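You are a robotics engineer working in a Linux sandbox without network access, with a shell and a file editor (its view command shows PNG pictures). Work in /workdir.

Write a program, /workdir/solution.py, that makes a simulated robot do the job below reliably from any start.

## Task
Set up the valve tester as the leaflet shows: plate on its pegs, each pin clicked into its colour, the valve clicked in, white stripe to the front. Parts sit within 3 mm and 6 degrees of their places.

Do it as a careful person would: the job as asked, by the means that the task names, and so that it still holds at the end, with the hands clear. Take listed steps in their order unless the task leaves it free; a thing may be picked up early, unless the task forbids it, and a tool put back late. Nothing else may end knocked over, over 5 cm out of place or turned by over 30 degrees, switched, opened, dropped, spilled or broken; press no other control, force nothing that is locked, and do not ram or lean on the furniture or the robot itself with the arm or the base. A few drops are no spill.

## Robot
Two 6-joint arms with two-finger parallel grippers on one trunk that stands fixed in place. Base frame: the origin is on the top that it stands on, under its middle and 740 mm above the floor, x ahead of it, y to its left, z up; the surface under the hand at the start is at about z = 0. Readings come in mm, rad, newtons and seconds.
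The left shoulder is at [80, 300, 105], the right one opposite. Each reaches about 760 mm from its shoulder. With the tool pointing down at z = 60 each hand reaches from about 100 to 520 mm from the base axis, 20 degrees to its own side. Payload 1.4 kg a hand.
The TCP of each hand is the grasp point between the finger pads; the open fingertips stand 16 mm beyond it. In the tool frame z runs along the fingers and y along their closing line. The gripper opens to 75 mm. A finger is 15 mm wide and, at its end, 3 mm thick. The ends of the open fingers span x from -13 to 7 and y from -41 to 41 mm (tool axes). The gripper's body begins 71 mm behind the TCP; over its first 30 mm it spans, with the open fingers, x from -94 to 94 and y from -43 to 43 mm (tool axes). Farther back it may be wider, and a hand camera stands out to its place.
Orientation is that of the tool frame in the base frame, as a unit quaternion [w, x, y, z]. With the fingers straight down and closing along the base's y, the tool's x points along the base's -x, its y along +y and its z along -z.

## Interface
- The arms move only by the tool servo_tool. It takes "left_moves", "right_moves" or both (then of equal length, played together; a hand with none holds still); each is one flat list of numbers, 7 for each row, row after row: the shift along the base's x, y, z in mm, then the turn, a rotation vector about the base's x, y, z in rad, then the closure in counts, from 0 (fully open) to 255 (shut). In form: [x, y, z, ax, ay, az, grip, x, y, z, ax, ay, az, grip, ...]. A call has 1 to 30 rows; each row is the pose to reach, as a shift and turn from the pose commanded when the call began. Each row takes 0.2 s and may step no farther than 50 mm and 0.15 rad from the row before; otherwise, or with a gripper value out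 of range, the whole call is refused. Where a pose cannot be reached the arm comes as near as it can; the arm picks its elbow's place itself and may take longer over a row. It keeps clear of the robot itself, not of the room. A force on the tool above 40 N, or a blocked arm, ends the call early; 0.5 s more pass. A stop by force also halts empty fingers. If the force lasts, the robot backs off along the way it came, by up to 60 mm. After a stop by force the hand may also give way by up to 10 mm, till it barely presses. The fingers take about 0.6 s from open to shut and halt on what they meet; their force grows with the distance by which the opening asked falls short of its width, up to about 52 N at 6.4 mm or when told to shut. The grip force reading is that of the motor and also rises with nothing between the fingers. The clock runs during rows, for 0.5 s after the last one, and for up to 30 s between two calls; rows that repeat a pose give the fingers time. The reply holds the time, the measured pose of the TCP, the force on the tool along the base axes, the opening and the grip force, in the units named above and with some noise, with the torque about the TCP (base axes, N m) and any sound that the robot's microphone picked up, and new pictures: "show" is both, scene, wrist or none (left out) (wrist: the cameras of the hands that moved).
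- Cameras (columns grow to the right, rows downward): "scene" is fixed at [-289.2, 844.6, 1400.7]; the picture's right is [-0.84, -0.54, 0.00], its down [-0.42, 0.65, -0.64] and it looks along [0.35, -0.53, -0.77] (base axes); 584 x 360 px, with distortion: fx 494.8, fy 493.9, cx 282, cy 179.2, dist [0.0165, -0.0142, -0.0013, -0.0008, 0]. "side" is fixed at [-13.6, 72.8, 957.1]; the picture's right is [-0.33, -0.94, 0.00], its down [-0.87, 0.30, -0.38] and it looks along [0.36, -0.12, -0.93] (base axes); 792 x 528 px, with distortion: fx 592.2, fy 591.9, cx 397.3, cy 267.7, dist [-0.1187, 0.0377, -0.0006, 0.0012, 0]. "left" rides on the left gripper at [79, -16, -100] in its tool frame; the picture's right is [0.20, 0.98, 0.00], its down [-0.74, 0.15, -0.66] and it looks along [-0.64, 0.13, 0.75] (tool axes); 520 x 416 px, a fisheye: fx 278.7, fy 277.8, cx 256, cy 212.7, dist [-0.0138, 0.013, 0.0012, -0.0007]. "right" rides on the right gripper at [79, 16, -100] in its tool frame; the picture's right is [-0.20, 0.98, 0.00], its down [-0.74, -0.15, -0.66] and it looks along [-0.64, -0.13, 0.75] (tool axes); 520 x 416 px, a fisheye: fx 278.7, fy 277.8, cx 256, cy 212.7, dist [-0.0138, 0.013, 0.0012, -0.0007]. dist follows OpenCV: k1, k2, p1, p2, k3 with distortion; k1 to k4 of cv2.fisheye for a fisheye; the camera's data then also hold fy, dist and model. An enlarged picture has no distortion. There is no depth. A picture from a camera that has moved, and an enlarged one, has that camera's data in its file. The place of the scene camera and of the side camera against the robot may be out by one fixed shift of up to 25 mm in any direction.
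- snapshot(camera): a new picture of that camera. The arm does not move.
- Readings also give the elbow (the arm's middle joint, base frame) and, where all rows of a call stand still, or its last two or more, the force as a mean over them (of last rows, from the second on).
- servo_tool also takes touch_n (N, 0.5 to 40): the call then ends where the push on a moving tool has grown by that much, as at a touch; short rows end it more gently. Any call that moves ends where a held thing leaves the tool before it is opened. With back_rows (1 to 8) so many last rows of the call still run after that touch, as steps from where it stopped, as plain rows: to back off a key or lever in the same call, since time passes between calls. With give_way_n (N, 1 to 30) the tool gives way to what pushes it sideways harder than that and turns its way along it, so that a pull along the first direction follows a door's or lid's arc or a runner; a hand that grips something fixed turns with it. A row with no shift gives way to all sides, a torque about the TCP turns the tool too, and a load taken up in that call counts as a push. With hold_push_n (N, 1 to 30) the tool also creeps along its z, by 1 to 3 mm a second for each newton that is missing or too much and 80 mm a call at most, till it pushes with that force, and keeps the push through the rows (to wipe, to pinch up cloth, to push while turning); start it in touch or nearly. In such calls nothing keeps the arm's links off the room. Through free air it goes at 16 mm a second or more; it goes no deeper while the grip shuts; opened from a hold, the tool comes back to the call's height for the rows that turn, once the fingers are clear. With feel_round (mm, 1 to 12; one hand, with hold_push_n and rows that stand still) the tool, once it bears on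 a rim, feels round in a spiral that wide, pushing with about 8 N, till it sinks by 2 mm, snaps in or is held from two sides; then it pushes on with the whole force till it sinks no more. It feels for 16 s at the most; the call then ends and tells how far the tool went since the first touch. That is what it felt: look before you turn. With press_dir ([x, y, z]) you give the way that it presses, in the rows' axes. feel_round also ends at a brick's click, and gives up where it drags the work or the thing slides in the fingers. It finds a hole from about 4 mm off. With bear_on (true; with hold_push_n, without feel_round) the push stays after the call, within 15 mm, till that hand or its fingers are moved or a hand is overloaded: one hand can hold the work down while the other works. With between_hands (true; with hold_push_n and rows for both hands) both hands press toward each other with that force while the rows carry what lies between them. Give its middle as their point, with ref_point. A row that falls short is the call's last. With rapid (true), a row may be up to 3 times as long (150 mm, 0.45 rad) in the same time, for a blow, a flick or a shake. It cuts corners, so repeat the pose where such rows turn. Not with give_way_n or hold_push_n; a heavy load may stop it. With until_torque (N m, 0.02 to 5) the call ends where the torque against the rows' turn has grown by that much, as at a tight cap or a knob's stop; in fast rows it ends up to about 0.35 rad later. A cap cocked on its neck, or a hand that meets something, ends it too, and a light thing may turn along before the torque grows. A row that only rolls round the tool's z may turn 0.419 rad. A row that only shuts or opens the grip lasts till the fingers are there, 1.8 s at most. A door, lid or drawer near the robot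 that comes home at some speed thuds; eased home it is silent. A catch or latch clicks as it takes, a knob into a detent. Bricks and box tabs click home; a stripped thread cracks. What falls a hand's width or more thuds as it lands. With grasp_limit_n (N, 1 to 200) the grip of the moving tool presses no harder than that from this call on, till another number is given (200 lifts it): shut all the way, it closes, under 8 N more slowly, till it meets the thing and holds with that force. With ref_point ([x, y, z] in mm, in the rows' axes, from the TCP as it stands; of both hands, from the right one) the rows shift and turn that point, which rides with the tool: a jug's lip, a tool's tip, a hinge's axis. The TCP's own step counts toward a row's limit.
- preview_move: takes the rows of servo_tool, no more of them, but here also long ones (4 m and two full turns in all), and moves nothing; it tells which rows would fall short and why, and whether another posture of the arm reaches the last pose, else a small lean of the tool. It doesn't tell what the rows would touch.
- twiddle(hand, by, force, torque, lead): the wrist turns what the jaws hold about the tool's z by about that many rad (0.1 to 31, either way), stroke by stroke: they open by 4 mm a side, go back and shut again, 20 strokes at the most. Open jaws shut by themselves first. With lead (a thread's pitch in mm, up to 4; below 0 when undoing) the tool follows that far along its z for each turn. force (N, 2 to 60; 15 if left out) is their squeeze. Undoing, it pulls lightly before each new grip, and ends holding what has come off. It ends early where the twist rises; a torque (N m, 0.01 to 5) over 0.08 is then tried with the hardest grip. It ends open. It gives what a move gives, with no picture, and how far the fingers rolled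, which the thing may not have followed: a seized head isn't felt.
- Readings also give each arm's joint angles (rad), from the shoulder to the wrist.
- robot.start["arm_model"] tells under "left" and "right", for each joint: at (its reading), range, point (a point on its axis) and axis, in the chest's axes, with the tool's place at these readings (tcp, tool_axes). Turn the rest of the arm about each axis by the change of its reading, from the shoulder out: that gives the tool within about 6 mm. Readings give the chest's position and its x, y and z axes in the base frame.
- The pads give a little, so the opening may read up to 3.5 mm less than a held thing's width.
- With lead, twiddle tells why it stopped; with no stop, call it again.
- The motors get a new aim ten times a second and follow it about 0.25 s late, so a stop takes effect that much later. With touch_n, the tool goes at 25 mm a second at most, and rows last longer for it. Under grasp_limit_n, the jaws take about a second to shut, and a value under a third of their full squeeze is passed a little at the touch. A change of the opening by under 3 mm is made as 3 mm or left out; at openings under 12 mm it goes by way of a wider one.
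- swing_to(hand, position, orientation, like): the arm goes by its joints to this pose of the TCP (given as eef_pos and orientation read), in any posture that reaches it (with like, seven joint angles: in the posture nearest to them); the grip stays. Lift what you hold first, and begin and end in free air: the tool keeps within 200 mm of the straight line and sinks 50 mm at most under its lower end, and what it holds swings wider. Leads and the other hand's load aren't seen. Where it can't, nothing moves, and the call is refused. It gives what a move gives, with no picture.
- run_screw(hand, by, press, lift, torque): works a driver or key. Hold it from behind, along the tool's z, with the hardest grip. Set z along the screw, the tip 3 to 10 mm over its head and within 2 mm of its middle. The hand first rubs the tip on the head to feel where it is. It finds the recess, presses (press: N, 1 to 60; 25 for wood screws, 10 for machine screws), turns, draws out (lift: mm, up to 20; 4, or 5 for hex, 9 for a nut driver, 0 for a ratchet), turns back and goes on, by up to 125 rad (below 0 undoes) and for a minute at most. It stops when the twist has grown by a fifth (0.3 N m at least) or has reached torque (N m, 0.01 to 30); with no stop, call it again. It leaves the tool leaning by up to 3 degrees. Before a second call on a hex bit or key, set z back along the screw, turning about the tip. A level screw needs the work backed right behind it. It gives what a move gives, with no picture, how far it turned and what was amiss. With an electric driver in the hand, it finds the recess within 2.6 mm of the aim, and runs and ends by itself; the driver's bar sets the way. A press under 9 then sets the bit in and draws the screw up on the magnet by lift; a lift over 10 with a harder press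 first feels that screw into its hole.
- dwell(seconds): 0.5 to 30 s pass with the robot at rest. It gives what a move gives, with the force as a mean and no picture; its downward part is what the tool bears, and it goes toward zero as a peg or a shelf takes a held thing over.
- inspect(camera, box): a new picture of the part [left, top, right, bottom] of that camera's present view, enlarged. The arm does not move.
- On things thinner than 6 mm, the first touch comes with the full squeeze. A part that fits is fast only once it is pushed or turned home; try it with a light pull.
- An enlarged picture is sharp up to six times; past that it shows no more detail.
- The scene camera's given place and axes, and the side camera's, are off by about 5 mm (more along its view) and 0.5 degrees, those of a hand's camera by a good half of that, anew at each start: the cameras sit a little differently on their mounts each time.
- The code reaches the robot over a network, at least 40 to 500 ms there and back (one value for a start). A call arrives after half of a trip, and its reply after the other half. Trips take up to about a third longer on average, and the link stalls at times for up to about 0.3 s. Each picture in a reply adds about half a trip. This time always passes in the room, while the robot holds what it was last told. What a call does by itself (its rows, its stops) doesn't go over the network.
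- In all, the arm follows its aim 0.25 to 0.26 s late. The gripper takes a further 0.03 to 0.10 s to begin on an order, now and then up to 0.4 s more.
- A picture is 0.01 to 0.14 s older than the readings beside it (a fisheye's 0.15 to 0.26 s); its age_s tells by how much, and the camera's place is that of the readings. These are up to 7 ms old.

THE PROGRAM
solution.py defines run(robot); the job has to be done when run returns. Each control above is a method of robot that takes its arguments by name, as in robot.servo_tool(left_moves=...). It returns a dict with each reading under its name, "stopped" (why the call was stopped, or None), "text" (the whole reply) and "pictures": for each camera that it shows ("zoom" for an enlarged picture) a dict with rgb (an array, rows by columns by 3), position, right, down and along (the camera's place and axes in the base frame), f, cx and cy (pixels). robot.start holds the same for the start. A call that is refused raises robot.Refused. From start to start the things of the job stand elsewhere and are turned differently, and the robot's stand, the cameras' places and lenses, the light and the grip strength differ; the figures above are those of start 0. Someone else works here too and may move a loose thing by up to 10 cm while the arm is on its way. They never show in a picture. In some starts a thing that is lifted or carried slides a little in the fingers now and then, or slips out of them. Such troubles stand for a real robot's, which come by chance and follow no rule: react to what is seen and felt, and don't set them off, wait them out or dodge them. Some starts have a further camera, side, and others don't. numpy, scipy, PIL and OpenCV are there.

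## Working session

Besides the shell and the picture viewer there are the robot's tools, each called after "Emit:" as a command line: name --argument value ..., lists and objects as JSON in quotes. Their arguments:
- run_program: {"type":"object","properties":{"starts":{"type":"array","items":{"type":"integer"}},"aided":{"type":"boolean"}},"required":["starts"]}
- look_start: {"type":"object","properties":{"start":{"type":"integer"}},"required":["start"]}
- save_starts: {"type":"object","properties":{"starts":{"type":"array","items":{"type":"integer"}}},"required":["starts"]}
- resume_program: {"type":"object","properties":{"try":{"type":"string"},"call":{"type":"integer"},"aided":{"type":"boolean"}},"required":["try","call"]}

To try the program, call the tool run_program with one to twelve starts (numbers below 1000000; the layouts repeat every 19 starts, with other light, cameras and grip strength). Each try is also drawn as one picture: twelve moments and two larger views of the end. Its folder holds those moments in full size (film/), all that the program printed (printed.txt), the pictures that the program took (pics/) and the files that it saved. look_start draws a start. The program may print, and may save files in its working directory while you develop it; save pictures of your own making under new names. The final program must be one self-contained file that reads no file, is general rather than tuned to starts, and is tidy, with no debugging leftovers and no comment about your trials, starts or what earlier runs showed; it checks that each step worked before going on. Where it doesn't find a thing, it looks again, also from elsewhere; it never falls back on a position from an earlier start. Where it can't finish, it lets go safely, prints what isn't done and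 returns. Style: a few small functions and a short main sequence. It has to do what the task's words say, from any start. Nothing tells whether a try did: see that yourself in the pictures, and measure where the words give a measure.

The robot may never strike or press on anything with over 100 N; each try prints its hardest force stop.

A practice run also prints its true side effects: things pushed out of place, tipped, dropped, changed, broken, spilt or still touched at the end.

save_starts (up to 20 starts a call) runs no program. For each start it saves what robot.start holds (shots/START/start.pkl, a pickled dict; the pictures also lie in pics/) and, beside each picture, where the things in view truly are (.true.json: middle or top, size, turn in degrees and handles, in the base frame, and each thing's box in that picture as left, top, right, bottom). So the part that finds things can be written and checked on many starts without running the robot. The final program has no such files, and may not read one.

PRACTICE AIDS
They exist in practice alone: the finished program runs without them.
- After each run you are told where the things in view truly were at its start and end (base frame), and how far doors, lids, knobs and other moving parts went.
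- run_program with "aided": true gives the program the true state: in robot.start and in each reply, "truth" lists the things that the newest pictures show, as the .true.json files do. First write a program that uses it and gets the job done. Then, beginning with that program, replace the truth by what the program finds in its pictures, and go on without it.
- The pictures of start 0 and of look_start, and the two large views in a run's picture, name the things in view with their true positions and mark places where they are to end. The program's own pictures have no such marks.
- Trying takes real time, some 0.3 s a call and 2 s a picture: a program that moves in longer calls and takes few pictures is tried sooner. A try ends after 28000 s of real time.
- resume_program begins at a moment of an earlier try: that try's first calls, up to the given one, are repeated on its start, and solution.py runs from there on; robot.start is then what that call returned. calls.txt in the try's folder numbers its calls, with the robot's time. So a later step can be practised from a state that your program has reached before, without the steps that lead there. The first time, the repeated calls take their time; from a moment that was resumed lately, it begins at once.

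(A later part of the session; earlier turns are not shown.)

```bash
cd /workdir && wc -l src/*.py && cat src/00_head.py src/10_geom.py src/20_view.py
```

```text
   22 src/00_head.py
   93 src/10_geom.py
   89 src/20_view.py
   95 src/22_fit.py
  232 src/30_arm.py
  215 src/40_kit.py
   73 src/50_tester.py
  216 src/60_bench.py
   88 src/70_plan.py
  138 src/80_skills.py
   59 src/90_main.py
 1320 total
"""Sets up the valve tester: plate on its pegs, pins in their colours, valve in its socket.

The hands' cameras first study the tester's jacks, which tells where the tester stands and how far
the arms are off their readings. Each part is then found, gripped and guided in while both hands'
cameras watch it. Lengths are in mm and angles in rad; a pose is a 4 x 4 matrix, or a stack of them.
"""
from contextlib import suppress
from itertools import combinations, permutations, product

import cv2
import numpy as np
from scipy.ndimage import gaussian_filter, maximum_filter, maximum_filter1d
from scipy.optimize import least_squares
from scipy.spatial.transform import Rotation

X, Y, Z = np.eye(3)
DEG = np.pi / 180


class Trouble(Exception):
    """A step did not work."""


# ---------------------------------------------------------------- geometry

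def pose(shift=(0, 0, 0), turn=(0, 0, 0)):
    shift, turn = np.broadcast_arrays(shift, turn)
    T = np.zeros(shift.shape[:-1] + (4, 4))
    T[..., :3, :3] = Rotation.from_rotvec(np.array(turn, float).reshape(-1, 3)).as_matrix().reshape(*turn.shape, 3)
    T[..., :3, 3], T[..., 3, 3] = shift, 1
    return T


def rot(axis, angle):
    return pose(turn=np.multiply.outer(angle, axis))


def place(T):
    return T[..., :3, 3]


def apply(T, points):
    points = np.asarray(points) @ np.swapaxes(T[..., :3, :3], -1, -2)
    return points + (place(T)[..., None, :] if points.ndim >= T.ndim > 2 else place(T))


def inv(T):
    return np.linalg.inv(T)


def length(v):
    return np.linalg.norm(v, axis=-1)


def unit(v):
    return v / (length(v)[..., None] + 1e-12)


def ramp(value, low, high):
    return np.clip((value - low) / (high - low), 0, 1)


def change(old, new):
    """Shift and turn, along the base axes, that take one pose to another."""
    turn = Rotation.from_matrix((new @ inv(old))[..., :3, :3]).as_rotvec()
    return np.concatenate([place(new) - place(old), turn], -1)


def changed(T, step):
    return pose(place(T) + step[..., :3], step[..., 3:]) @ pose(-place(T)) @ T


def raised(T, height):
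    return pose(np.multiply.outer(height, Z)) @ T


def heading_of(v):
    return np.arctan2(v[..., 1], v[..., 0])


def hand_pose(point, heading, tilt):
    """Fingers down, then tilted so that they point towards the heading."""
    return pose(point) @ rot(Z, heading) @ rot(Y, np.pi - tilt)


def every(*choices):
    """All combinations of the choices, as one array for each."""
    return np.array(list(product(*choices)), float).T


def prism(low, high, radius=0, half=(0, 0), at=(0, 0)):
    """An upright solid, a box widened by a radius, as its pose and its sizes."""
    return pose((*at, (low + high) / 2)), np.array([*half, (high - low) / 2, radius])


def placed(T, solids):
    return [(T @ middle, sizes) for middle, sizes in solids]


def gaps(points, solids):
    """How far each point is from the nearest solid; below zero inside one."""
    def beyond(a, b):
        return np.sqrt(np.maximum(a, 0)**2 + np.maximum(b, 0)**2) + np.minimum(np.maximum(a, b), 0)
    columns = np.vstack([points.reshape(-1, 3).T, np.ones(points.size // 3)], dtype=np.float32)
    nearest = np.full(columns.shape[1], 1e3, np.float32)
    for middle, sizes in solids:
        x, y, up = abs(np.float32(inv(middle)[:3]) @ columns) - np.float32(sizes[:3, None])
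        nearest = np.minimum(nearest, beyond(beyond(x, y) - np.float32(sizes[3]), up))
    return nearest.reshape(points.shape[:-1])


def clearance(poses, balls, solids):
    """For each pose, how far its balls (x, y, z, radius) stay from the solids."""
    return (gaps(apply(poses, balls[:, :3]), solids) - balls[:, 3]).min(-1)


# ---------------------------------------------------------------- pictures

class View:
    """An enlarged (pinhole) picture and the pose of its camera."""

    def __init__(self, picture, camera):
        self.rgb = np.asarray(picture["rgb"], np.float32)
        self.f, self.centre = picture["f"], np.array([picture["cx"], picture["cy"]])
        self.camera, self.painted = camera, {}

    def project(self, points):
        local = apply(inv(self.camera), points)
        return local[..., :2] / np.maximum(local[..., 2:], 1) * self.f + self.centre

    def on_level(self, pixels, z):
        rays = np.c_[(pixels - self.centre) / self.f, np.ones(len(pixels))] @ self.camera[:3, :3].T
        return place(self.camera) + rays * (z - self.camera[2, 3]) / np.minimum(rays[:, 2:], -1e-3)

    def sample(self, points, paint=None):
        """At a table of points: the colours (NaN outside the picture), and how well they suit a paint."""
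        if paint not in self.painted:
            self.painted[paint] = np.dstack([self.rgb, paint(self.rgb) if paint else 0 * self.rgb[..., 0] + 1])
        values = cv2.remap(self.painted[paint], self.project(points).astype(np.float32), None, cv2.INTER_LINEAR,
                           borderValue=(np.nan, np.nan, np.nan, 0))
        return values[..., :3], values[..., 3]


def camera_pose(picture):
    axes = np.array([picture["right"], picture["down"], picture["along"]]).T
    return pose(picture["position"], Rotation.from_matrix(axes).as_rotvec())


def hsv(colours):
    return np.moveaxis(cv2.cvtColor(colours / 255, cv2.COLOR_RGB2HSV), -1, 0)


def hue_paint(hue, leeway, saturation):
    """A paint tells how well colours suit it, from 0 to 1."""
    def paint(colours):
        h, s, v = hsv(colours)
        return (ramp(abs((h - hue + 180) % 360 - 180), 1.6 * leeway, leeway)
                * ramp(s, saturation - 0.08, saturation + 0.08) * ramp(v, 0.05, 0.1))
    return paint


def blueness(colours):
    red, _, blue = np.moveaxis(colours, -1, 0)
    return (blue - red) / (blue + red + 30)


def dark(colours):
    return ramp(hsv(colours)[2], 0.45, 0.27) * ramp(blueness(colours), 0.18, 0.1)


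def black(colours):
    red, green, _ = np.moveaxis(colours, -1, 0)
    return dark(colours) * ramp(abs((green - red) / (green + red + 30) + 0.1), 0.22, 0.15)


def glossy(paint):
    """The paint on a shiny part, which looks dark where it mirrors things of other colours."""
    return lambda colours: np.maximum(paint(colours), 0.75 * dark(colours))


def brass(colours):
    red, green, blue = np.moveaxis(colours, -1, 0)
    return 0.25 + 0.75 * ramp((np.minimum(red, green) - blue) / (blue + red + 30), -0.04, 0.06)


def pale(colours):
    _, s, v = hsv(colours)
    return ramp(s, 0.48, 0.34) * ramp(v, 0.12, 0.25) * ramp(blueness(colours), 0.09, 0.02)


def white(colours):
    return pale(colours) * ramp(hsv(colours)[2], 0.35, 0.65)


PAINTS = {"red": hue_paint(0, 16, 0.45), "yellow": hue_paint(47, 12, 0.62), "green": hue_paint(135, 30, 0.35),
          "blue": hue_paint(222, 12, 0.5), "black": black}


def spots(view, paint, area, radius, most=3):
    """Where on a level table of points, 2 mm apart, the view shows a patch of this paint; best first."""
    suits = view.sample(area, paint)[1]
    clear = gaussian_filter(suits, radius / 4) - 1.3 * gaussian_filter(suits, 1.3 * radius)
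    peaks = (clear > max(0.12, 0.4 * clear.max())) & (clear == maximum_filter(clear, int(1.5 * radius)))
    return area[peaks][np.argsort(-clear[peaks])][:most]
```

```bash
cd /workdir && cat src/22_fit.py src/30_arm.py
```

```text
# ---------------------------------------------------------------- fitting shapes to pictures
# A shape is a list of convex pieces, each as its corners and its paint (or None).

def lathe(profile, at=(0, 0)):
    """Corners of a round piece from its (radius, height) pairs."""
    angles = np.arange(0, 360, 10) * DEG
    return np.array([(at[0] + r * np.cos(a), at[1] + r * np.sin(a), z) for r, z in profile for a in angles])


def brick(*spans):
    return every(*spans).T


def best(fits):
    """Of several (pose, score) pairs, the one with the highest score."""
    return max(fits, key=lambda one: one[1], default=(None, 0))


def outline(corners, eye):
    """Points along a piece's outline as seen from the eye, and unit steps out of it across the view."""
    sight = unit(corners.mean(0) - eye)
    right = unit(np.cross(sight, (0.6, 0.48, 0.64)))
    rays = (corners - eye) / ((corners - eye) @ sight)[:, None]
    flat = 300 * rays @ np.c_[right, np.cross(sight, right)]
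    loop = cv2.convexHull(flat.astype(np.float32), returnPoints=False).ravel()
    loop = np.r_[loop, loop[0]]
    run = np.r_[0, np.cumsum(np.linalg.norm(np.diff(flat[loop], axis=0), axis=1) + 1e-6)]
    count = int(np.clip(run[-1] / 2, 24, 80))
    places = np.interp((np.arange(count) + 0.5) / count * run[-1], run, np.arange(len(loop)))
    first = places.astype(int)
    a, b = corners[loop[first]], corners[loop[first + 1]]
    points = a + (b - a) * (places - first)[:, None]
    return points, unit(np.cross(b - a, points - eye))


def contrast(one, other):
    return np.nan_to_num(length((one - other) / (one + other + 50)))


def likeness(shape, view, poses, width):
    """For many poses near the first: whether a border lies within the width of each outline point."""
    found = []
    for corners, paint in shape:
        points, out = outline(corners, apply(inv(poses[0]), place(view.camera)))
        inward = np.minimum(width, ((points - corners.mean(0)) * out).sum(1, keepdims=True))
        (inner, within), (outer, beyond) = (view.sample(apply(poses, points + far * out), paint) for far in (-inward, width))
        jump = contrast(inner, outer)
        found.append(within * (1 - 0.7 * beyond * bool(paint)) * jump**2 / (jump**2 + 0.1**2))
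    return np.hstack(found)


def edges(shape, view, T, offsets):
    """For each outline point: how it moves across with the pose, and how clear an edge lies at each offset."""
    eye = apply(inv(T), place(view.camera))
    stride = int(round(max(1.2 * length(eye) / view.f / (offsets[1] - offsets[0]), 1)))
    wider = (np.arange(len(offsets) + 6 * stride) - 3 * stride) * (offsets[1] - offsets[0]) + offsets[0]
    levers, clearness = [], []

    def at(values, shift):
        return values[:, (3 + shift) * stride:][:, :len(offsets)]
    for corners, paint in shape:
        points, out = outline(corners, eye)
        colours, suits = view.sample(apply(T, points[:, None] + out[:, None] * wider[:, None]), paint)
        jump = np.pad(contrast(colours[:, 2 * stride:], colours[:, :-2 * stride]), ((0, 0), (stride, stride)))
        peaks = at(jump * (jump >= maximum_filter1d(jump, 2 * stride + 1)), 0)
        suits = np.maximum(at(suits, -2), at(suits, -3)) * (1 - 0.5 * at(suits, 2) * bool(paint))
        levers.append(np.c_[out, np.cross(points, out)])
        clearness.append(suits * peaks**2 / (peaks**2 + 0.04**2))
    return np.vstack(levers), np.vstack(clearness)


def fit(shape, views, start, spread, trials=200):
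    """The pose that lays a shape's outline on the edges seen, and the share of it that finds an edge.

    The spread tells how far the start may be out, along and about its own axes.
    """
    spread = np.maximum(spread, 1e-6)
    chance, step, coarsest = np.random.default_rng(0), np.zeros(6), min(spread[:3].max(), 3)
    for scale, width in ((1, 0.73 * coarsest), (0.55, coarsest / 2), (0.25, coarsest / 3)):
        steps = step + chance.normal(size=(trials, 6)) * spread * scale * (np.arange(trials) > 0)[:, None]
        scores = np.hstack([likeness(shape, view, start @ pose(steps[:, :3], steps[:, 3:]), width) for view in views])
        step = steps[np.argmax(scores.mean(1) - 0.003 * ((steps / spread)**2).sum(1))]
    finest = max(1.0, *(4 * length(place(view.camera) - place(start)) / view.f for view in views))
    for reach in np.geomspace(max(coarsest, finest), finest, 3):
        offsets, T, move = np.linspace(-reach, reach, 61), start @ pose(step[:3], step[3:]), np.zeros(6)
        levers, clearness = map(np.vstack, zip(*(edges(shape, view, T, offsets) for view in views)))
        for width in reach * np.array([0.25, 0.2, 0.15, 0.12, 0.1, 0.1]):
            pull = clearness * np.exp(-0.5 * ((offsets - (levers @ move)[:, None]) / width)**2)
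            targets, weights = pull @ offsets / (pull.sum(1) + 1e-9), pull.max(1) / (4 * width)**2
            move = np.linalg.solve(levers.T * weights @ levers + np.diag(spread**-2),
                                   levers.T * weights @ targets - step / spread**2)
        step = step + move
    close = abs(offsets - (levers @ move)[:, None]) < 0.2 + reach / 4
    return start @ pose(step[:3], step[3:]), (clearness * close).max(1).mean()

# ---------------------------------------------------------------- arms

UPPER_ARM, FOREARM, WRIST_LINK, ELBOW_CRANK = 264.0, 252.2, 74.2, 0.240
WRIST_TO_TCP = rot(Y, np.pi) @ pose((44.6, 0, 165.8))
JOINT_LIMITS = np.array([[-2.58, -1.53, 0.5, -1.53, -1.53, -2.05], [2.58, 2.05, 3.05, 1.53, 1.53, 2.05]])
ERROR_SIZES = np.r_[0.02, 0.015, 0.015, 0.05, 0.05, 0.03, 4, 4, 4, 0.006, 0.006, 0.006, 2, 2, 1]
STIFFNESS = np.array([80, 80, 80, 10, 10, 10])      # N m / rad
FINGER_TIP, FINGER_HALF = 16, 6
HAND_SPACE = [prism(-30, 36, 20, (28, 44), (-22, 0)), prism(-150, -15, 22, (98, 46), (3, 0)),
              prism(-330, -130, 75, at=(-45, 0))]      # what the other hand has to stay out of


def finger_balls(opening, sides=(-1, 1), faces=(0, 1)):
    """The fingers as balls in the tool frame; they grow away from the tips, to leave room there."""
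    return np.array([(x, side * (opening / 2 + face * min(2.6 + 0.1 * back + 0.003 * back**2, 22)), FINGER_TIP - back, 0.03 * back)
                     for back in (0, 4, 8, 13, 19, 26, 34, 44, 58, 73) for side in sides for face in faces
                     for x in np.linspace(FINGER_HALF, -FINGER_HALF - back * (0.72 + back / 135), 3 + int(back**0.5))])


class Arm:
    """One arm with its camera. Its poses are true ones: the readings less the errors found so far."""
    latest = None

    def __init__(self, robot, side):
        self.robot, self.side = robot, side
        self.base = np.array(robot.start["chest position"]) + robot.start["arm_model"][side]["point"][0] * (X + Y)
        self.body = [prism(0, 150, 50, at=self.base[:2]), prism(0, 900, 60)]      # its own foot, and the trunk
        self.errors = np.zeros(15)      # joint zeros, camera shift and turn, base shift
        self.fix = None                 # undoes what is left of them at the place where the hand is at work
        self.tcp_seen = None            # where the camera sees the TCP, in its own frame
        self.snapped = self.fell_short = False
        self.lens = robot.start["pictures"][side]
        self.grip, self.load, self.held = 0, None, None     # closure, the part held, its pose in the tool
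        Arm.latest = robot.start
        self.given_mount = inv(self.reading()) @ camera_pose(self.lens)
        self.park = hand_pose((300, self.base[1], 250), 0, 30 * DEG)

    def forward(self, q):
        swing, shoulder, elbow, wrist, lean, roll = np.moveaxis(q, -1, 0)
        fore, tilt = shoulder + elbow - ELBOW_CRANK, np.pi - shoulder - elbow - wrist
        out = 20 + UPPER_ARM * np.sin(shoulder) + FOREARM * np.sin(fore) + WRIST_LINK * np.sin(tilt)
        up = UPPER_ARM * np.cos(shoulder) + FOREARM * np.cos(fore) - WRIST_LINK * np.cos(tilt)
        return (pose(self.base) @ rot(Z, swing) @ pose(np.stack([out, 0 * up, up], -1))
                @ rot(Y, -tilt) @ rot(X, lean) @ rot(Z, roll) @ WRIST_TO_TCP)

    def joints(self, T):
        wrist = pose(-self.base) @ T @ inv(WRIST_TO_TCP)
        swing = heading_of(place(wrist))
        wrist = rot(Z, -swing) @ wrist
        tilt = np.arctan2(-wrist[..., 0, 2], wrist[..., 2, 2])
        lean = np.arcsin(np.clip(-wrist[..., 1, 2], -1, 1))
        roll = np.arctan2(wrist[..., 1, 0], wrist[..., 1, 1])
        out, up = wrist[..., 0, 3] - 20 - WRIST_LINK * np.sin(tilt), wrist[..., 2, 3] + WRIST_LINK * np.cos(tilt)
        bend = np.arccos(np.clip((out**2 + up**2 - UPPER_ARM**2 - FOREARM**2) / (2 * UPPER_ARM * FOREARM), -1, 1))
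        shoulder = np.arctan2(out, up) - np.arctan2(FOREARM * np.sin(bend), UPPER_ARM + FOREARM * np.cos(bend))
        elbow = bend + ELBOW_CRANK
        return np.stack([swing, shoulder, elbow, np.pi - tilt - shoulder - elbow, lean, roll], -1)

    def slack(self, q):
        """What the joints stand off their readings: wrong zeros, and the sag under the arm's weight."""
        upper, hand = np.sin(q[..., 1:2]), np.sin(q[..., 1:4].sum(-1, keepdims=True))
        sag = upper * (0, 1.05, 0, 0, 0, 0) + hand * (0, 1.1, 0, 0.6, 0, 0) + (0, -0.9, 0.8, 0.6, 0, 0)
        return self.errors[:6] + sag * DEG

    def offset(self):
        return (pose() if self.fix is None else self.fix) @ pose(self.errors[12:])

    def true_pose(self, q):
        return self.offset() @ self.forward(q + self.slack(q))

    def motor_angles(self, T):
        q = self.joints(inv(self.offset()) @ T)
        return q - self.slack(q - self.slack(q))

    def margin(self, T):
        """How far the joints stay from their ends."""
        q = self.motor_angles(T)
        return np.minimum(q - JOINT_LIMITS[0], JOINT_LIMITS[1] - q).min(-1)

    def reading(self):
        w, x, y, z = Arm.latest[self.side + "_orientation"]
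        return pose(Arm.latest[self.side + "_eef_pos"], Rotation.from_quat([x, y, z, w]).as_rotvec())

    def tool(self):
        return self.true_pose(self.joints(self.reading()))

    def mount(self):
        return self.given_mount @ pose(self.errors[6:9], self.errors[9:12])

    def width(self):
        return Arm.latest[self.side + "_gripper_width"]

    def balls(self, opening):
        """The hand, with the space that its fingers close over, as balls in the tool frame."""
        body = [(x, y, -77, 18) for x in (-79, -56, -33, -9) for y in (-30, 0, 30)]
        wrist = [(-45, 0, z, 36) for z in (-110, -140, -170, -200)]
        lens = place(self.given_mount)
        camera = [(*(lens + (8, 0, -12) + corner), 10) for corner in brick((-7, 7), (-7, 7), (-7, 7))]
        stalk = [(x, lens[1] * x / 80, -118, 14) for x in (0, 20, 40, 60)]
        return np.vstack([finger_balls(opening), finger_balls(0, [0], [0]), body, wrist, camera, stalk])

    def rows(self, steps):
        return {self.side + "_moves": [float(v) for step in steps for v in (*step, self.grip)]}

    def can_play(self, steps):
        return "fall short" not in self.robot.preview_move(**self.rows(steps))["text"]

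    def reaches(self, T, spare=6):
        """Whether the hand can come down to a pose clear of the robot's body; near the body, the robot is asked."""
        if clearance(T, self.balls(0), self.body) > 64 + spare:
            return True
        nearer = pose(spare * unit((self.base - place(T)) * (1, 1, 0))) @ T
        descent = self.motor_angles(raised(nearer, np.array([45, 30, 15, 0])))
        way = np.r_[np.linspace(self.joints(self.reading()), descent[0], 6)[1:-1], descent]
        return self.can_play(change(self.reading(), self.forward(way)))

    def play(self, steps, **options):
        """Runs rows given as shifts and turns from the present command."""
        try:
            Arm.latest = self.robot.servo_tool(**self.rows(steps), **options)
        except self.robot.Refused as refusal:
            raise Trouble(f"a move of the {self.side} arm was refused: {refusal}") from None
        self.snapped |= "snap" in str(Arm.latest.get("heard"))
        self.fell_short = "out of reach" in Arm.latest["text"]
        if Arm.latest["stopped"]:
            raise Trouble(f"the {self.side} arm stopped: {Arm.latest['stopped']}")

    def follow(self, path):
        for first in range(0, len(path), 30):
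            stretch = path[first:first + 30]
            self.play(change(self.reading(), self.forward(self.motor_angles(stretch))))
            if length(place(self.tool()) - place(stretch[-1])) > 40:
                raise Trouble(f"the {self.side} arm falls short")

    def line(self, goal, pace=20):
        """Straight to the goal, so many mm a row."""
        start = self.tool()
        step = change(start, goal)
        rows = int(max(length(step[:3]) / pace, length(step[3:]) / 0.08)) + 1
        self.follow(changed(start, np.minimum(np.arange(1, rows + 2) / rows, 1)[:, None] * step))

    def arc(self, q0, q1):
        """The poses on the way between two postures when all joints turn evenly."""
        far = length(change(self.true_pose(q0), self.true_pose(q1)) / (28, 28, 28, 0.11, 0.11, 0.11))
        rows = int(max(far, abs(q1 - q0).max() / 0.07)) + 1
        return self.true_pose(np.linspace(q0, q1, rows + 1)[1:].clip(JOINT_LIMITS[0] + 0.06, JOINT_LIMITS[1] - 0.06))

    def lower(self, goal, landing=False):
        """Comes down to a pose in ever shorter steps, as the joints stick and slip; returns how high it ends.

        After a landing, or where it is held up, it takes back what the command has got ahead of the hand.
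        """
        lead = np.zeros(6)
        while (height := change(goal, self.tool())[2]) > 1.2 and lead[2] < (24 if landing else 18):
            stage = raised(goal, min((0.45 if landing else 0.3) * height - 1, height - 2.5))
            self.line(stage, 3 + height / 8)
            lead += change(stage, self.tool())
        if height > 1.2 and self.fell_short:
            raise Trouble(f"the {self.side} hand cannot reach down")
        if height > 1.2 or landing and lead[2] > 4:
            self.play(np.outer((0.25, 0.5, 0.75, 0.9, 0.9), lead))
        return height

    def hop(self, goal):
        """Goes up and comes down anew, which frees the joints and so takes the tool over the goal."""
        self.follow(raised(goal, np.array([8, 14, 14, 11, 8, 6, 4, 4])))

    def settle(self, goal):
        for tries_left in (2, 1, 0):
            if self.lower(goal) > 3.5:
                raise Trouble(f"something blocks the {self.side} hand")
            miss = change(self.tool(), goal)
            if tries_left and (length(miss[:2]) > 1.5 or miss[2] > 2 or length(miss[3:]) > 2 * DEG):
                self.hop(goal)
            else:
                return

    def push(self, forces):
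        """Pushes the load straight down, harder and harder, till it snaps in; then takes the push off.

        Each joint is set off by what it will give under the force, so that nothing pushes sideways.
        """
        q = self.joints(self.reading())
        levers = change(self.forward(q) @ self.held, self.forward(q + np.eye(6) / 1000) @ self.held)[:, 2]

        def steps(old, new):
            poses = self.forward(q - np.outer(np.linspace(old, new, 4 + abs(new - old) // 5), levers / STIFFNESS))
            return change(poses[0], np.r_[poses[1:], poses[-1:]])
        force = 0
        for harder in forces:
            if self.snapped or Arm.latest[self.side + "_ft_force"][2] > 29 or not self.can_play(steps(force, harder)):
                break
            self.play(steps(force, harder))
            force = harder
        self.play(steps(force, 0))

    def set_opening(self, width, **options):
        self.grip = int(np.clip(round(255 * (1 - width / 75)), 0, 255))
        self.play(np.zeros((3, 6)), **options)

    def look(self, point, radius):
        """An enlarged picture of what lies within the radius of a point."""
        local = apply(inv(self.tool() @ self.mount()), point)
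        f, (rows, columns) = self.lens["f"], self.lens["rgb"].shape[:2]
        middle = (self.lens["cx"], self.lens["cy"]) + unit(local[:2]) * np.arctan2(length(local[:2]), local[2]) * f
        half = np.clip(f * np.arctan2(radius, length(local)), 30, 150)
        middle = np.clip(middle, half, (columns - half, rows - half))
        box = [int(v) for v in (*(middle - half), *(middle + half))]
        picture = self.robot.inspect(camera=self.side, box=box)["pictures"]["zoom"]
        q = self.joints(camera_pose(picture) @ inv(self.given_mount))
        view = View(picture, self.true_pose(q) @ self.mount())
        view.joints, view.tool = q, self.true_pose(q)
        return view

    def sight_fingers(self):
        """Finds the open fingers in the camera's picture, which tells how the camera sits on the hand."""
        view = self.look(apply(self.tool(), 6 * Z), 54)
        fingers = [(np.array([(x, side * (self.width() / 2 + face * (2.45 + 0.19 * back)), FINGER_TIP - back)
                              for back in (0, 24) for face in (0, 1) for x in (FINGER_HALF, -5.5 - 0.8 * back)]), dark)
                   for side in (-1, 1)]
        seen, score = fit(fingers, [view], view.tool, (3, 3, 3, 0, 0, 0), 600)
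        if score > 0.42:
            self.tcp_seen = place(inv(view.camera) @ seen)

    def watching(self, point, heading, elevation, distance, above):
        """The tool pose from which the camera sees a point at such an angle above the fingertips."""
        lens = place(self.mount())
        tool = hand_pose(point, heading, np.pi / 2 - elevation - np.arctan2(lens[0], -lens[2]) + above)
        sight = (rot(Z, heading) @ rot(Y, elevation))[..., :3, 0]
        return pose(-sight * np.expand_dims(distance, -1) - tool[..., :3, :3] @ lens) @ tool
```

```bash
cd /workdir && cat src/40_kit.py src/50_tester.py
```

```text
# ---------------------------------------------------------------- the kit
# The tester's frame lies on the middle of its jack block, x to the back, y to the left.

BOARD, PANEL, BLOCK_TOP = 11, 79, 95
PLATE_THICK, CUP_HEIGHT, HOLDER_HEIGHT = 3, 20, 16
JACKS = brick((-26, 0, 26), (-65, -39, -13, 13, 39, 65), (0,))
PEGS, SOCKET_AT = ((30, -85), (30, 85)), (88, -78)
SLOTS = {"blue": (-26, 39), "red": (26, 65), "yellow": (-26, -65), "green": (26, -39), "black": (-26, -13)}
SOCKET = [(lathe([(17, -16), (17, -2), (16, -1)], SOCKET_AT), None), (lathe([(4.2, -1)], SOCKET_AT), dark)]
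SOCKET += [(lathe([(1.55, -1)], SOCKET_AT + 8.77 * np.array([np.cos(a), np.sin(a)])), dark)
           for a in np.arange(22.5, 360, 45) * DEG]
CUP = [(lathe([(8, -20), (8, 0)]), pale), (lathe([(8, 0)]), white), (lathe([(2.6, 0)]), None)]
HOLDER = [(lathe([(17, -16), (17, 0)]), pale), (lathe([(17, 0)]), None), (lathe([(11, 0)]), None)]
TESTER_SOLIDS = [prism(-84, -13, half=(90, 125), at=(35, 0)), prism(-16, 0, half=(42, 95)),
                 prism(-16, -1, 17, at=SOCKET_AT), *(prism(0, 10, 3, at=at) for at in PEGS)]
LEAFLET_SOLIDS = placed(pose((185, 0, -BLOCK_TOP), 16 * DEG * Y), [prism(0, 300, half=(100, 240), at=(100, 0))])
HEADINGS = np.arange(0, 360, 15) * DEG
CLICK_PUSHES = range(12, 45, 5)     # newtons
UPRIGHT, LYING = (3, 3, 1.5, 0, 0, 0), (1.5, 4, 4, 0.2, 0, 0)


def lying(point, heading):
    """The pose of a part on its side: its z is level, its x points down."""
    return pose(point) @ rot(Z, heading) @ rot(Y, np.pi / 2)


def upright(T):
    return T[2, 2] > 0.7


def pinch(point, heading, tilt, below):
    """The tool pose that takes a point between the fingers, their lowest corner so far below it."""
    depth = (below - FINGER_HALF * abs(np.sin(tilt))) / np.cos(tilt)
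    return hand_pose(point, heading, tilt) @ pose(np.multiply.outer(depth - FINGER_TIP, Z))


def seated(held):
    """Where a round part comes to lie in the tool when the fingers close on it: its axis midway between them."""
    axis = held[..., :3, 2]
    nearest = place(held) - axis * (place(held) * axis).sum(-1, keepdims=True)
    return pose(nearest * (X + Z), np.cross(axis, unit(axis * (X + Z)))) @ pose(-nearest) @ held


def grips_from_above(height, below, tilts, best_tilt):
    """Grips of an upright round part, in its frame, and how well each is liked."""
    heading, tilt = every(HEADINGS, tilts)
    return pinch(height * Z, heading, tilt * DEG, below), -abs(tilt - best_tilt) / 30


class Part:
    """What is known of a part: where it is and how clearly it was seen there, where it was taken, where it goes."""
    pose = origin = target = None
    score, cameras, faintest = 0, 2, 0.3

    def aim(self, tester):
        """Chooses the goal to suit how the part lies."""

    def firm(self, grips):
        """Which of the grips hold well enough to guide the part in."""
        return True

    def tester_in(self, view, tester, reach):
        """The tester's pose by the landmark at this part's place, which tells only the shift across the view."""
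        steps = np.arange(-reach, reach + 1, 3)
        starts = pose(brick(steps, steps, (0,)) @ view.camera[:3, :3].T) @ tester
        seen, score = best(fit(self.landmark, [view], T, (1.5, 1.5, 1.5, 0, 0, 0), 100) for T in starts)
        shift, sight = place(seen) - place(tester), unit(place(self.target) - place(view.camera))
        return pose(shift - sight * (shift @ sight)) @ tester if score > self.least + 0.1 else None


class Plate(Part):
    name, goal, spins, depth = "plate", pose(), [0], 10
    thickness, opening, pushes, height, seat, stands = 16, 34, [6], 19, 0, 1.5
    shape = exposed = [(brick((-42, 42), (-95, 95), (PLATE_THICK,)), None),
                       *((lathe([(9.5, PLATE_THICK)], at), PAINTS[colour]) for colour, at in SLOTS.items()),
                       *((lathe([(2.6, PLATE_THICK)], at), None) for at in SLOTS.values()),
                       *((lathe([(3.4, PLATE_THICK)], at), None) for at in PEGS)]
    solids = [prism(0, PLATE_THICK, half=(42, 95)), prism(0, 19, 8)]
    balls = brick(np.linspace(-42, 42, 7), np.linspace(-95, 95, 14), (1.5,), (1.5,))
    middle, size, elevation, least = 0, 105, 40, 0.45
    cameras, in_hand = 1, (4, 4, 4, 0.03, 0.05, 0.05)

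    def tester_in(self, view, tester, reach):
        seen, count = find_jacks(view)
        return seen if count >= 16 else None

    def guesses(self, view, area):
        seen = {colour: spots(view, PAINTS[colour], area + PLATE_THICK * Z, 9) for colour in ("red", "green", "blue")}
        for one, other in combinations(seen, 2):
            span = np.subtract(SLOTS[other], SLOTS[one])
            for a, b in product(seen[one], seen[other]):
                if abs(length((b - a)[:2]) - length(span)) < 10:
                    yield pose(a, Z * (heading_of(b - a) - heading_of(span))) @ pose(-np.r_[SLOTS[one], PLATE_THICK])

    def spread(self, T):
        return 4, 4, 3, 0.02, 0.02, 0.04

    def shown(self, T):
        return self.shape

    def grips(self, T):
        return grips_from_above(14, 9, (0, 10, 20, 30), 20)

    def resting(self, points, headings):
        return pose(points + BOARD * Z) @ rot(Z, headings)


class Pin(Part):
    spins, depth = HEADINGS, 19
    thickness, opening, pushes, height, seat, stands = 12, 21, CLICK_PUSHES, 24, 7, 15
    solids = [prism(0, 24, 6), prism(-19, 0, 2)]
    balls = np.array([(0, 0, z, 6 if z > 0 else 2) for z in (-17, -11, -5, 5, 12, 19)])
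    middle, size, elevation, least = 0, 30, 25, 0.45
    in_hand, faintest = (3.5, 1.2, 3.5, 0.02, 0.1, 0.02), 0.19

    def __init__(self, colour):
        self.name, self.paint, self.goal = colour + " pin", PAINTS[colour], pose((*SLOTS[colour], PLATE_THICK))
        body, shaft = lathe([(6, 0), (6, 22), (5, 24)]), lathe([(2, 0), (2, -17), (0.6, -19)])
        self.shape, self.shiny = [(body, self.paint), (shaft, brass)], glossy(self.paint)
        self.exposed = [(lathe([(6, 0), (6, 9)]), self.shiny), (shaft, None)]
        self.sunk = [(body, self.shiny), (body, None)]
        self.landmark = [(lathe([(radius, PLATE_THICK)], SLOTS[colour]), None) for radius in (9.5, 3.2, 2.5)]

    def guesses(self, view, area):
        if self.target is not None:
            yield from raised(self.target, np.array([6, 14]))
        for point in spots(view, self.paint, area + (CUP_HEIGHT + 12) * Z, 7):
            if point[2] < PANEL:
                yield pose(point - 12 * Z)
        for point, heading in product(spots(view, self.paint, area + 6 * Z, 7), HEADINGS[::2]):
            yield lying(point, heading) @ pose(-12 * Z)

    def spread(self, T):
        return UPRIGHT if upright(T) else LYING

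    def shown(self, T):
        if not upright(T):
            return self.shape
        return [self.shape[0], CUP[0]] if T[2, 3] < PANEL else self.sunk

    def grips(self, T):
        if upright(T):
            return grips_from_above(16, 8, (15, 25, 35, 45), 25)
        along, heading, skew, tilt = every((-19, -16, -12, -8, 9, 13, 17, 21, 24, 26), (0, 180), (-30, -15, 0, 15, 30),
                                           (-33, -25, -15, 0, 15, 30, 40))
        grips = inv(lying((0, 0, 0), 0)) @ pinch(np.outer(along, X), (heading + skew) * DEG, tilt * DEG, 5)
        free = clearance(grips, finger_balls(self.opening), self.solids) > 1.5
        return grips[free], (-abs(along - 9) / 20 - abs(tilt) / 100 - abs(skew) / 15)[free]

    def firm(self, grips):
        return abs(apply(grips, 13 * Z)[:, 2] - 11) < 9

    def resting(self, points, headings):
        return lying(points + (BOARD + 6) * Z, headings)


class Valve(Part):
    name, depth, thickness, opening, height = "valve", 15, 41, 64, 75
    shape = [(lathe([(15.7, 0), (15.7, 20)]), PAINTS["red"]),
             (lathe([(14, 22), (20.3, 52), (20.3, 60), (13.5, 75)]), None),
             (lathe([(13.1 * np.cos(a), 84 + 10.5 * np.sin(a)) for a in np.linspace(0, 1.5, 6)]), dark)]
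    stripe = (brick((-16.2,), (-1.7, 1.7), (0, 19)), pale)
    solids = [prism(-16, 20, 17), prism(20, 94, 21)]
    balls = np.array([(0, 0, z, r) for z, r in ((-11, 4), (-4, 10), (10, 17), (30, 18), (55, 21), (80, 15))])
    middle, size, elevation, least = 25, 60, 22, 0.37
    in_hand, holder = (3, 1.5, 3, 0.02, 0.06, 0.05), None

    def aim(self, tester):
        """Its goal is the socket; after a fall it first goes back into its holder, to be gripped from above again."""
        self.exposed = self.shown(self.pose)
        if upright(self.pose):
            self.goal, self.spins, self.landmark = pose((*SOCKET_AT, -1)), [0], SOCKET
            self.pushes, self.seat, self.stands = CLICK_PUSHES, 7, 7
            if self.holder is None:
                self.holder = pose((*place(self.pose)[:2], BOARD + HOLDER_HEIGHT))
        elif self.holder is not None:
            self.goal, self.spins = inv(tester) @ self.holder, HEADINGS
            self.landmark = [(apply(self.goal, corners), paint) for corners, paint in HOLDER]
            self.pushes, self.seat, self.stands = [], 0, 4
        else:
            raise Trouble("the valve lies on its side, and its holder is not known")

    def guesses(self, view, area):
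        for point in spots(view, PAINTS["red"], area + (HOLDER_HEIGHT + 10) * Z, 16, 2):
            yield self.by_stripe(view, fit(self.shape, [view], pose(point - 10 * Z), (6, 6, 2, 0.04, 0.04, 0), 500)[0])
        for height, dip in ((16, -5 * DEG), (24, 4 * DEG)):      # flat, or with its base on the holder
            for point, heading in product(spots(view, PAINTS["red"], area + height * Z, 16, 2), HEADINGS):
                yield lying(point, heading) @ rot(Y, dip) @ pose(-8 * Z)

    def by_stripe(self, view, T):
        """The pose turned so that the stripe is where the view shows it, or else where the view does not reach."""
        turned = T @ rot(Z, np.arange(360) * DEG)
        facing = ramp(-unit(apply(inv(turned), place(view.camera))[:, :2])[:, 0], 0.3, 0.6)
        stripe = view.sample(apply(turned, brick((-16,), (0,), (6, 10, 14))), pale)[1].mean(1)
        return turned[gaussian_filter(facing * (stripe - 0.4), 4, mode="wrap").argmax()]

    def spread(self, T):
        return (3, 3, 2, 0.04, 0.04, 0.08) if upright(T) else (1.5, 4, 4, 0.1, 0.03, 0)

    def shown(self, T):
        return [*self.shape, self.stripe] if upright(T) else self.shape

    def grips(self, T):
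        if upright(T):
            return grips_from_above(83, 8, (20, 30, 40), 30)
        along, heading, tilt = every((10, 56, 82), (0, 180), np.arange(-50, 51, 10))
        grips = inv(lying((0, 0, 0), 0)) @ pinch(np.outer(along, X), heading * DEG, tilt * DEG, 10)
        return grips, -2 * abs(grips[:, 2, 2] + 0.5)

    def resting(self, points, headings):
        if upright(self.pose):
            return self.pose @ rot(Z, HEADINGS)
        return lying(points + (BOARD + 16) * Z, headings) @ rot(Y, -5 * DEG)


# ---------------------------------------------------------------- the tester and the arms' errors

def jack_spots(view):
    """Middles of the bright brass rings on a dark ground."""
    light = view.rgb[..., :2].mean(2)
    ground = cv2.medianBlur(light.astype(np.uint8), 21).astype(np.float32)
    rise = np.clip((light - ground) / (0.6 * ground + 25), 0, 1)
    brass = (rise > 0.5) & (view.rgb[..., 2] < 0.85 * view.rgb[..., 0]) & (ground < 140)
    found = []
    for border in cv2.findContours(brass.astype(np.uint8), cv2.RETR_EXTERNAL, cv2.CHAIN_APPROX_NONE)[0]:
        hull = cv2.convexHull(border)
        if 15 < cv2.contourArea(hull) < 3000:
            disc = cv2.fillConvexPoly(np.zeros_like(light), hull, 1)
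            m = cv2.moments(np.maximum(cv2.dilate(disc, None) * rise, cv2.erode(disc, None)))
            found.append((m["m10"] / m["m00"], m["m01"] / m["m00"]))
    return np.array(found).reshape(-1, 2)


def match_jacks(points):
    """For each jack the index of its point, or -1; the points lie roughly as seen from above."""
    best, grid = np.full(len(JACKS), -1), JACKS[:, :2].copy()
    for middle in points:
        for a, b in permutations(points[abs(length(points - middle) - 26) < 8], 2):
            axes = np.array([a - middle, b - middle]) / 26
            if np.linalg.det(axes) < 0.6 or axes[1, 1] < 0.3:
                continue
            guess = middle + (grid - (0, 13)) @ axes
            for tolerance in (6, 4, 2):
                misses = length(guess[:, None] - points)
                hit = misses.min(1) < tolerance
                warp = cv2.findHomography(grid[hit], points[misses.argmin(1)[hit]])[0] if hit.sum() > 8 else None
                if warp is None:
                    break
                guess = cv2.perspectiveTransform(grid[None], warp)[0]
            else:
                if hit.sum() > (best >= 0).sum():
                    best = np.where(hit, misses.argmin(1), -1)
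    return best


def find_jacks(view):
    """The tester's pose as this view has it and how many jacks bear that out; None and 0 without any."""
    pixels = jack_spots(view)
    points = view.on_level(pixels, BLOCK_TOP)[:, :2]
    index = match_jacks(points)
    seen = index >= 0
    if not seen.any():
        return None, 0
    (cos, _, x), (sin, _, y) = cv2.estimateAffinePartial2D(JACKS[seen, :2], points[index[seen]], method=cv2.LMEDS)[0]
    guess = pose((x, y, BLOCK_TOP), Z * np.arctan2(sin, cos))
    best = least_squares(lambda s: (view.project(apply(changed(guess, s), JACKS[seen])) - pixels[index[seen]]).ravel(),
                         np.zeros(6), x_scale=(1, 1, 1, 0.01, 0.01, 0.01), loss="soft_l1", f_scale=0.2)
    return changed(guess, best.x), (length(best.fun.reshape(-1, 2)) < 1).sum()


def calibrate(sightings, tester):
    """Finds the errors that make each arm's sightings (joints, tester in the camera) agree; returns the tester."""
    def take(values):
        for arm, errors in zip(sightings, values[3:].reshape(len(sightings), -1)):
            arm.errors = errors * ERROR_SIZES
        return pose((*values[:2], BLOCK_TOP), Z * values[2])

    def misfit(values):
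        T = take(values)
        misses = [change(T, arm.true_pose(np.array(q)) @ arm.mount() @ np.array(seen))
                  for arm, (q, seen) in ((arm, zip(*pairs)) for arm, pairs in sightings.items())]
        fingers = [apply(arm.mount(), arm.tcp_seen) / 0.4 for arm in sightings if arm.tcp_seen is not None]
        return np.r_[(np.vstack(misses) / (0.8, 0.8, 0.8, 0.003, 0.003, 0.003)).ravel(), np.ravel(fingers), values[3:]]

    start = np.r_[tester[:2, 3], heading_of(tester[:, 0]), np.ravel([arm.errors / ERROR_SIZES for arm in sightings])]
    return take(least_squares(misfit, start, loss="soft_l1", f_scale=2).x)
```

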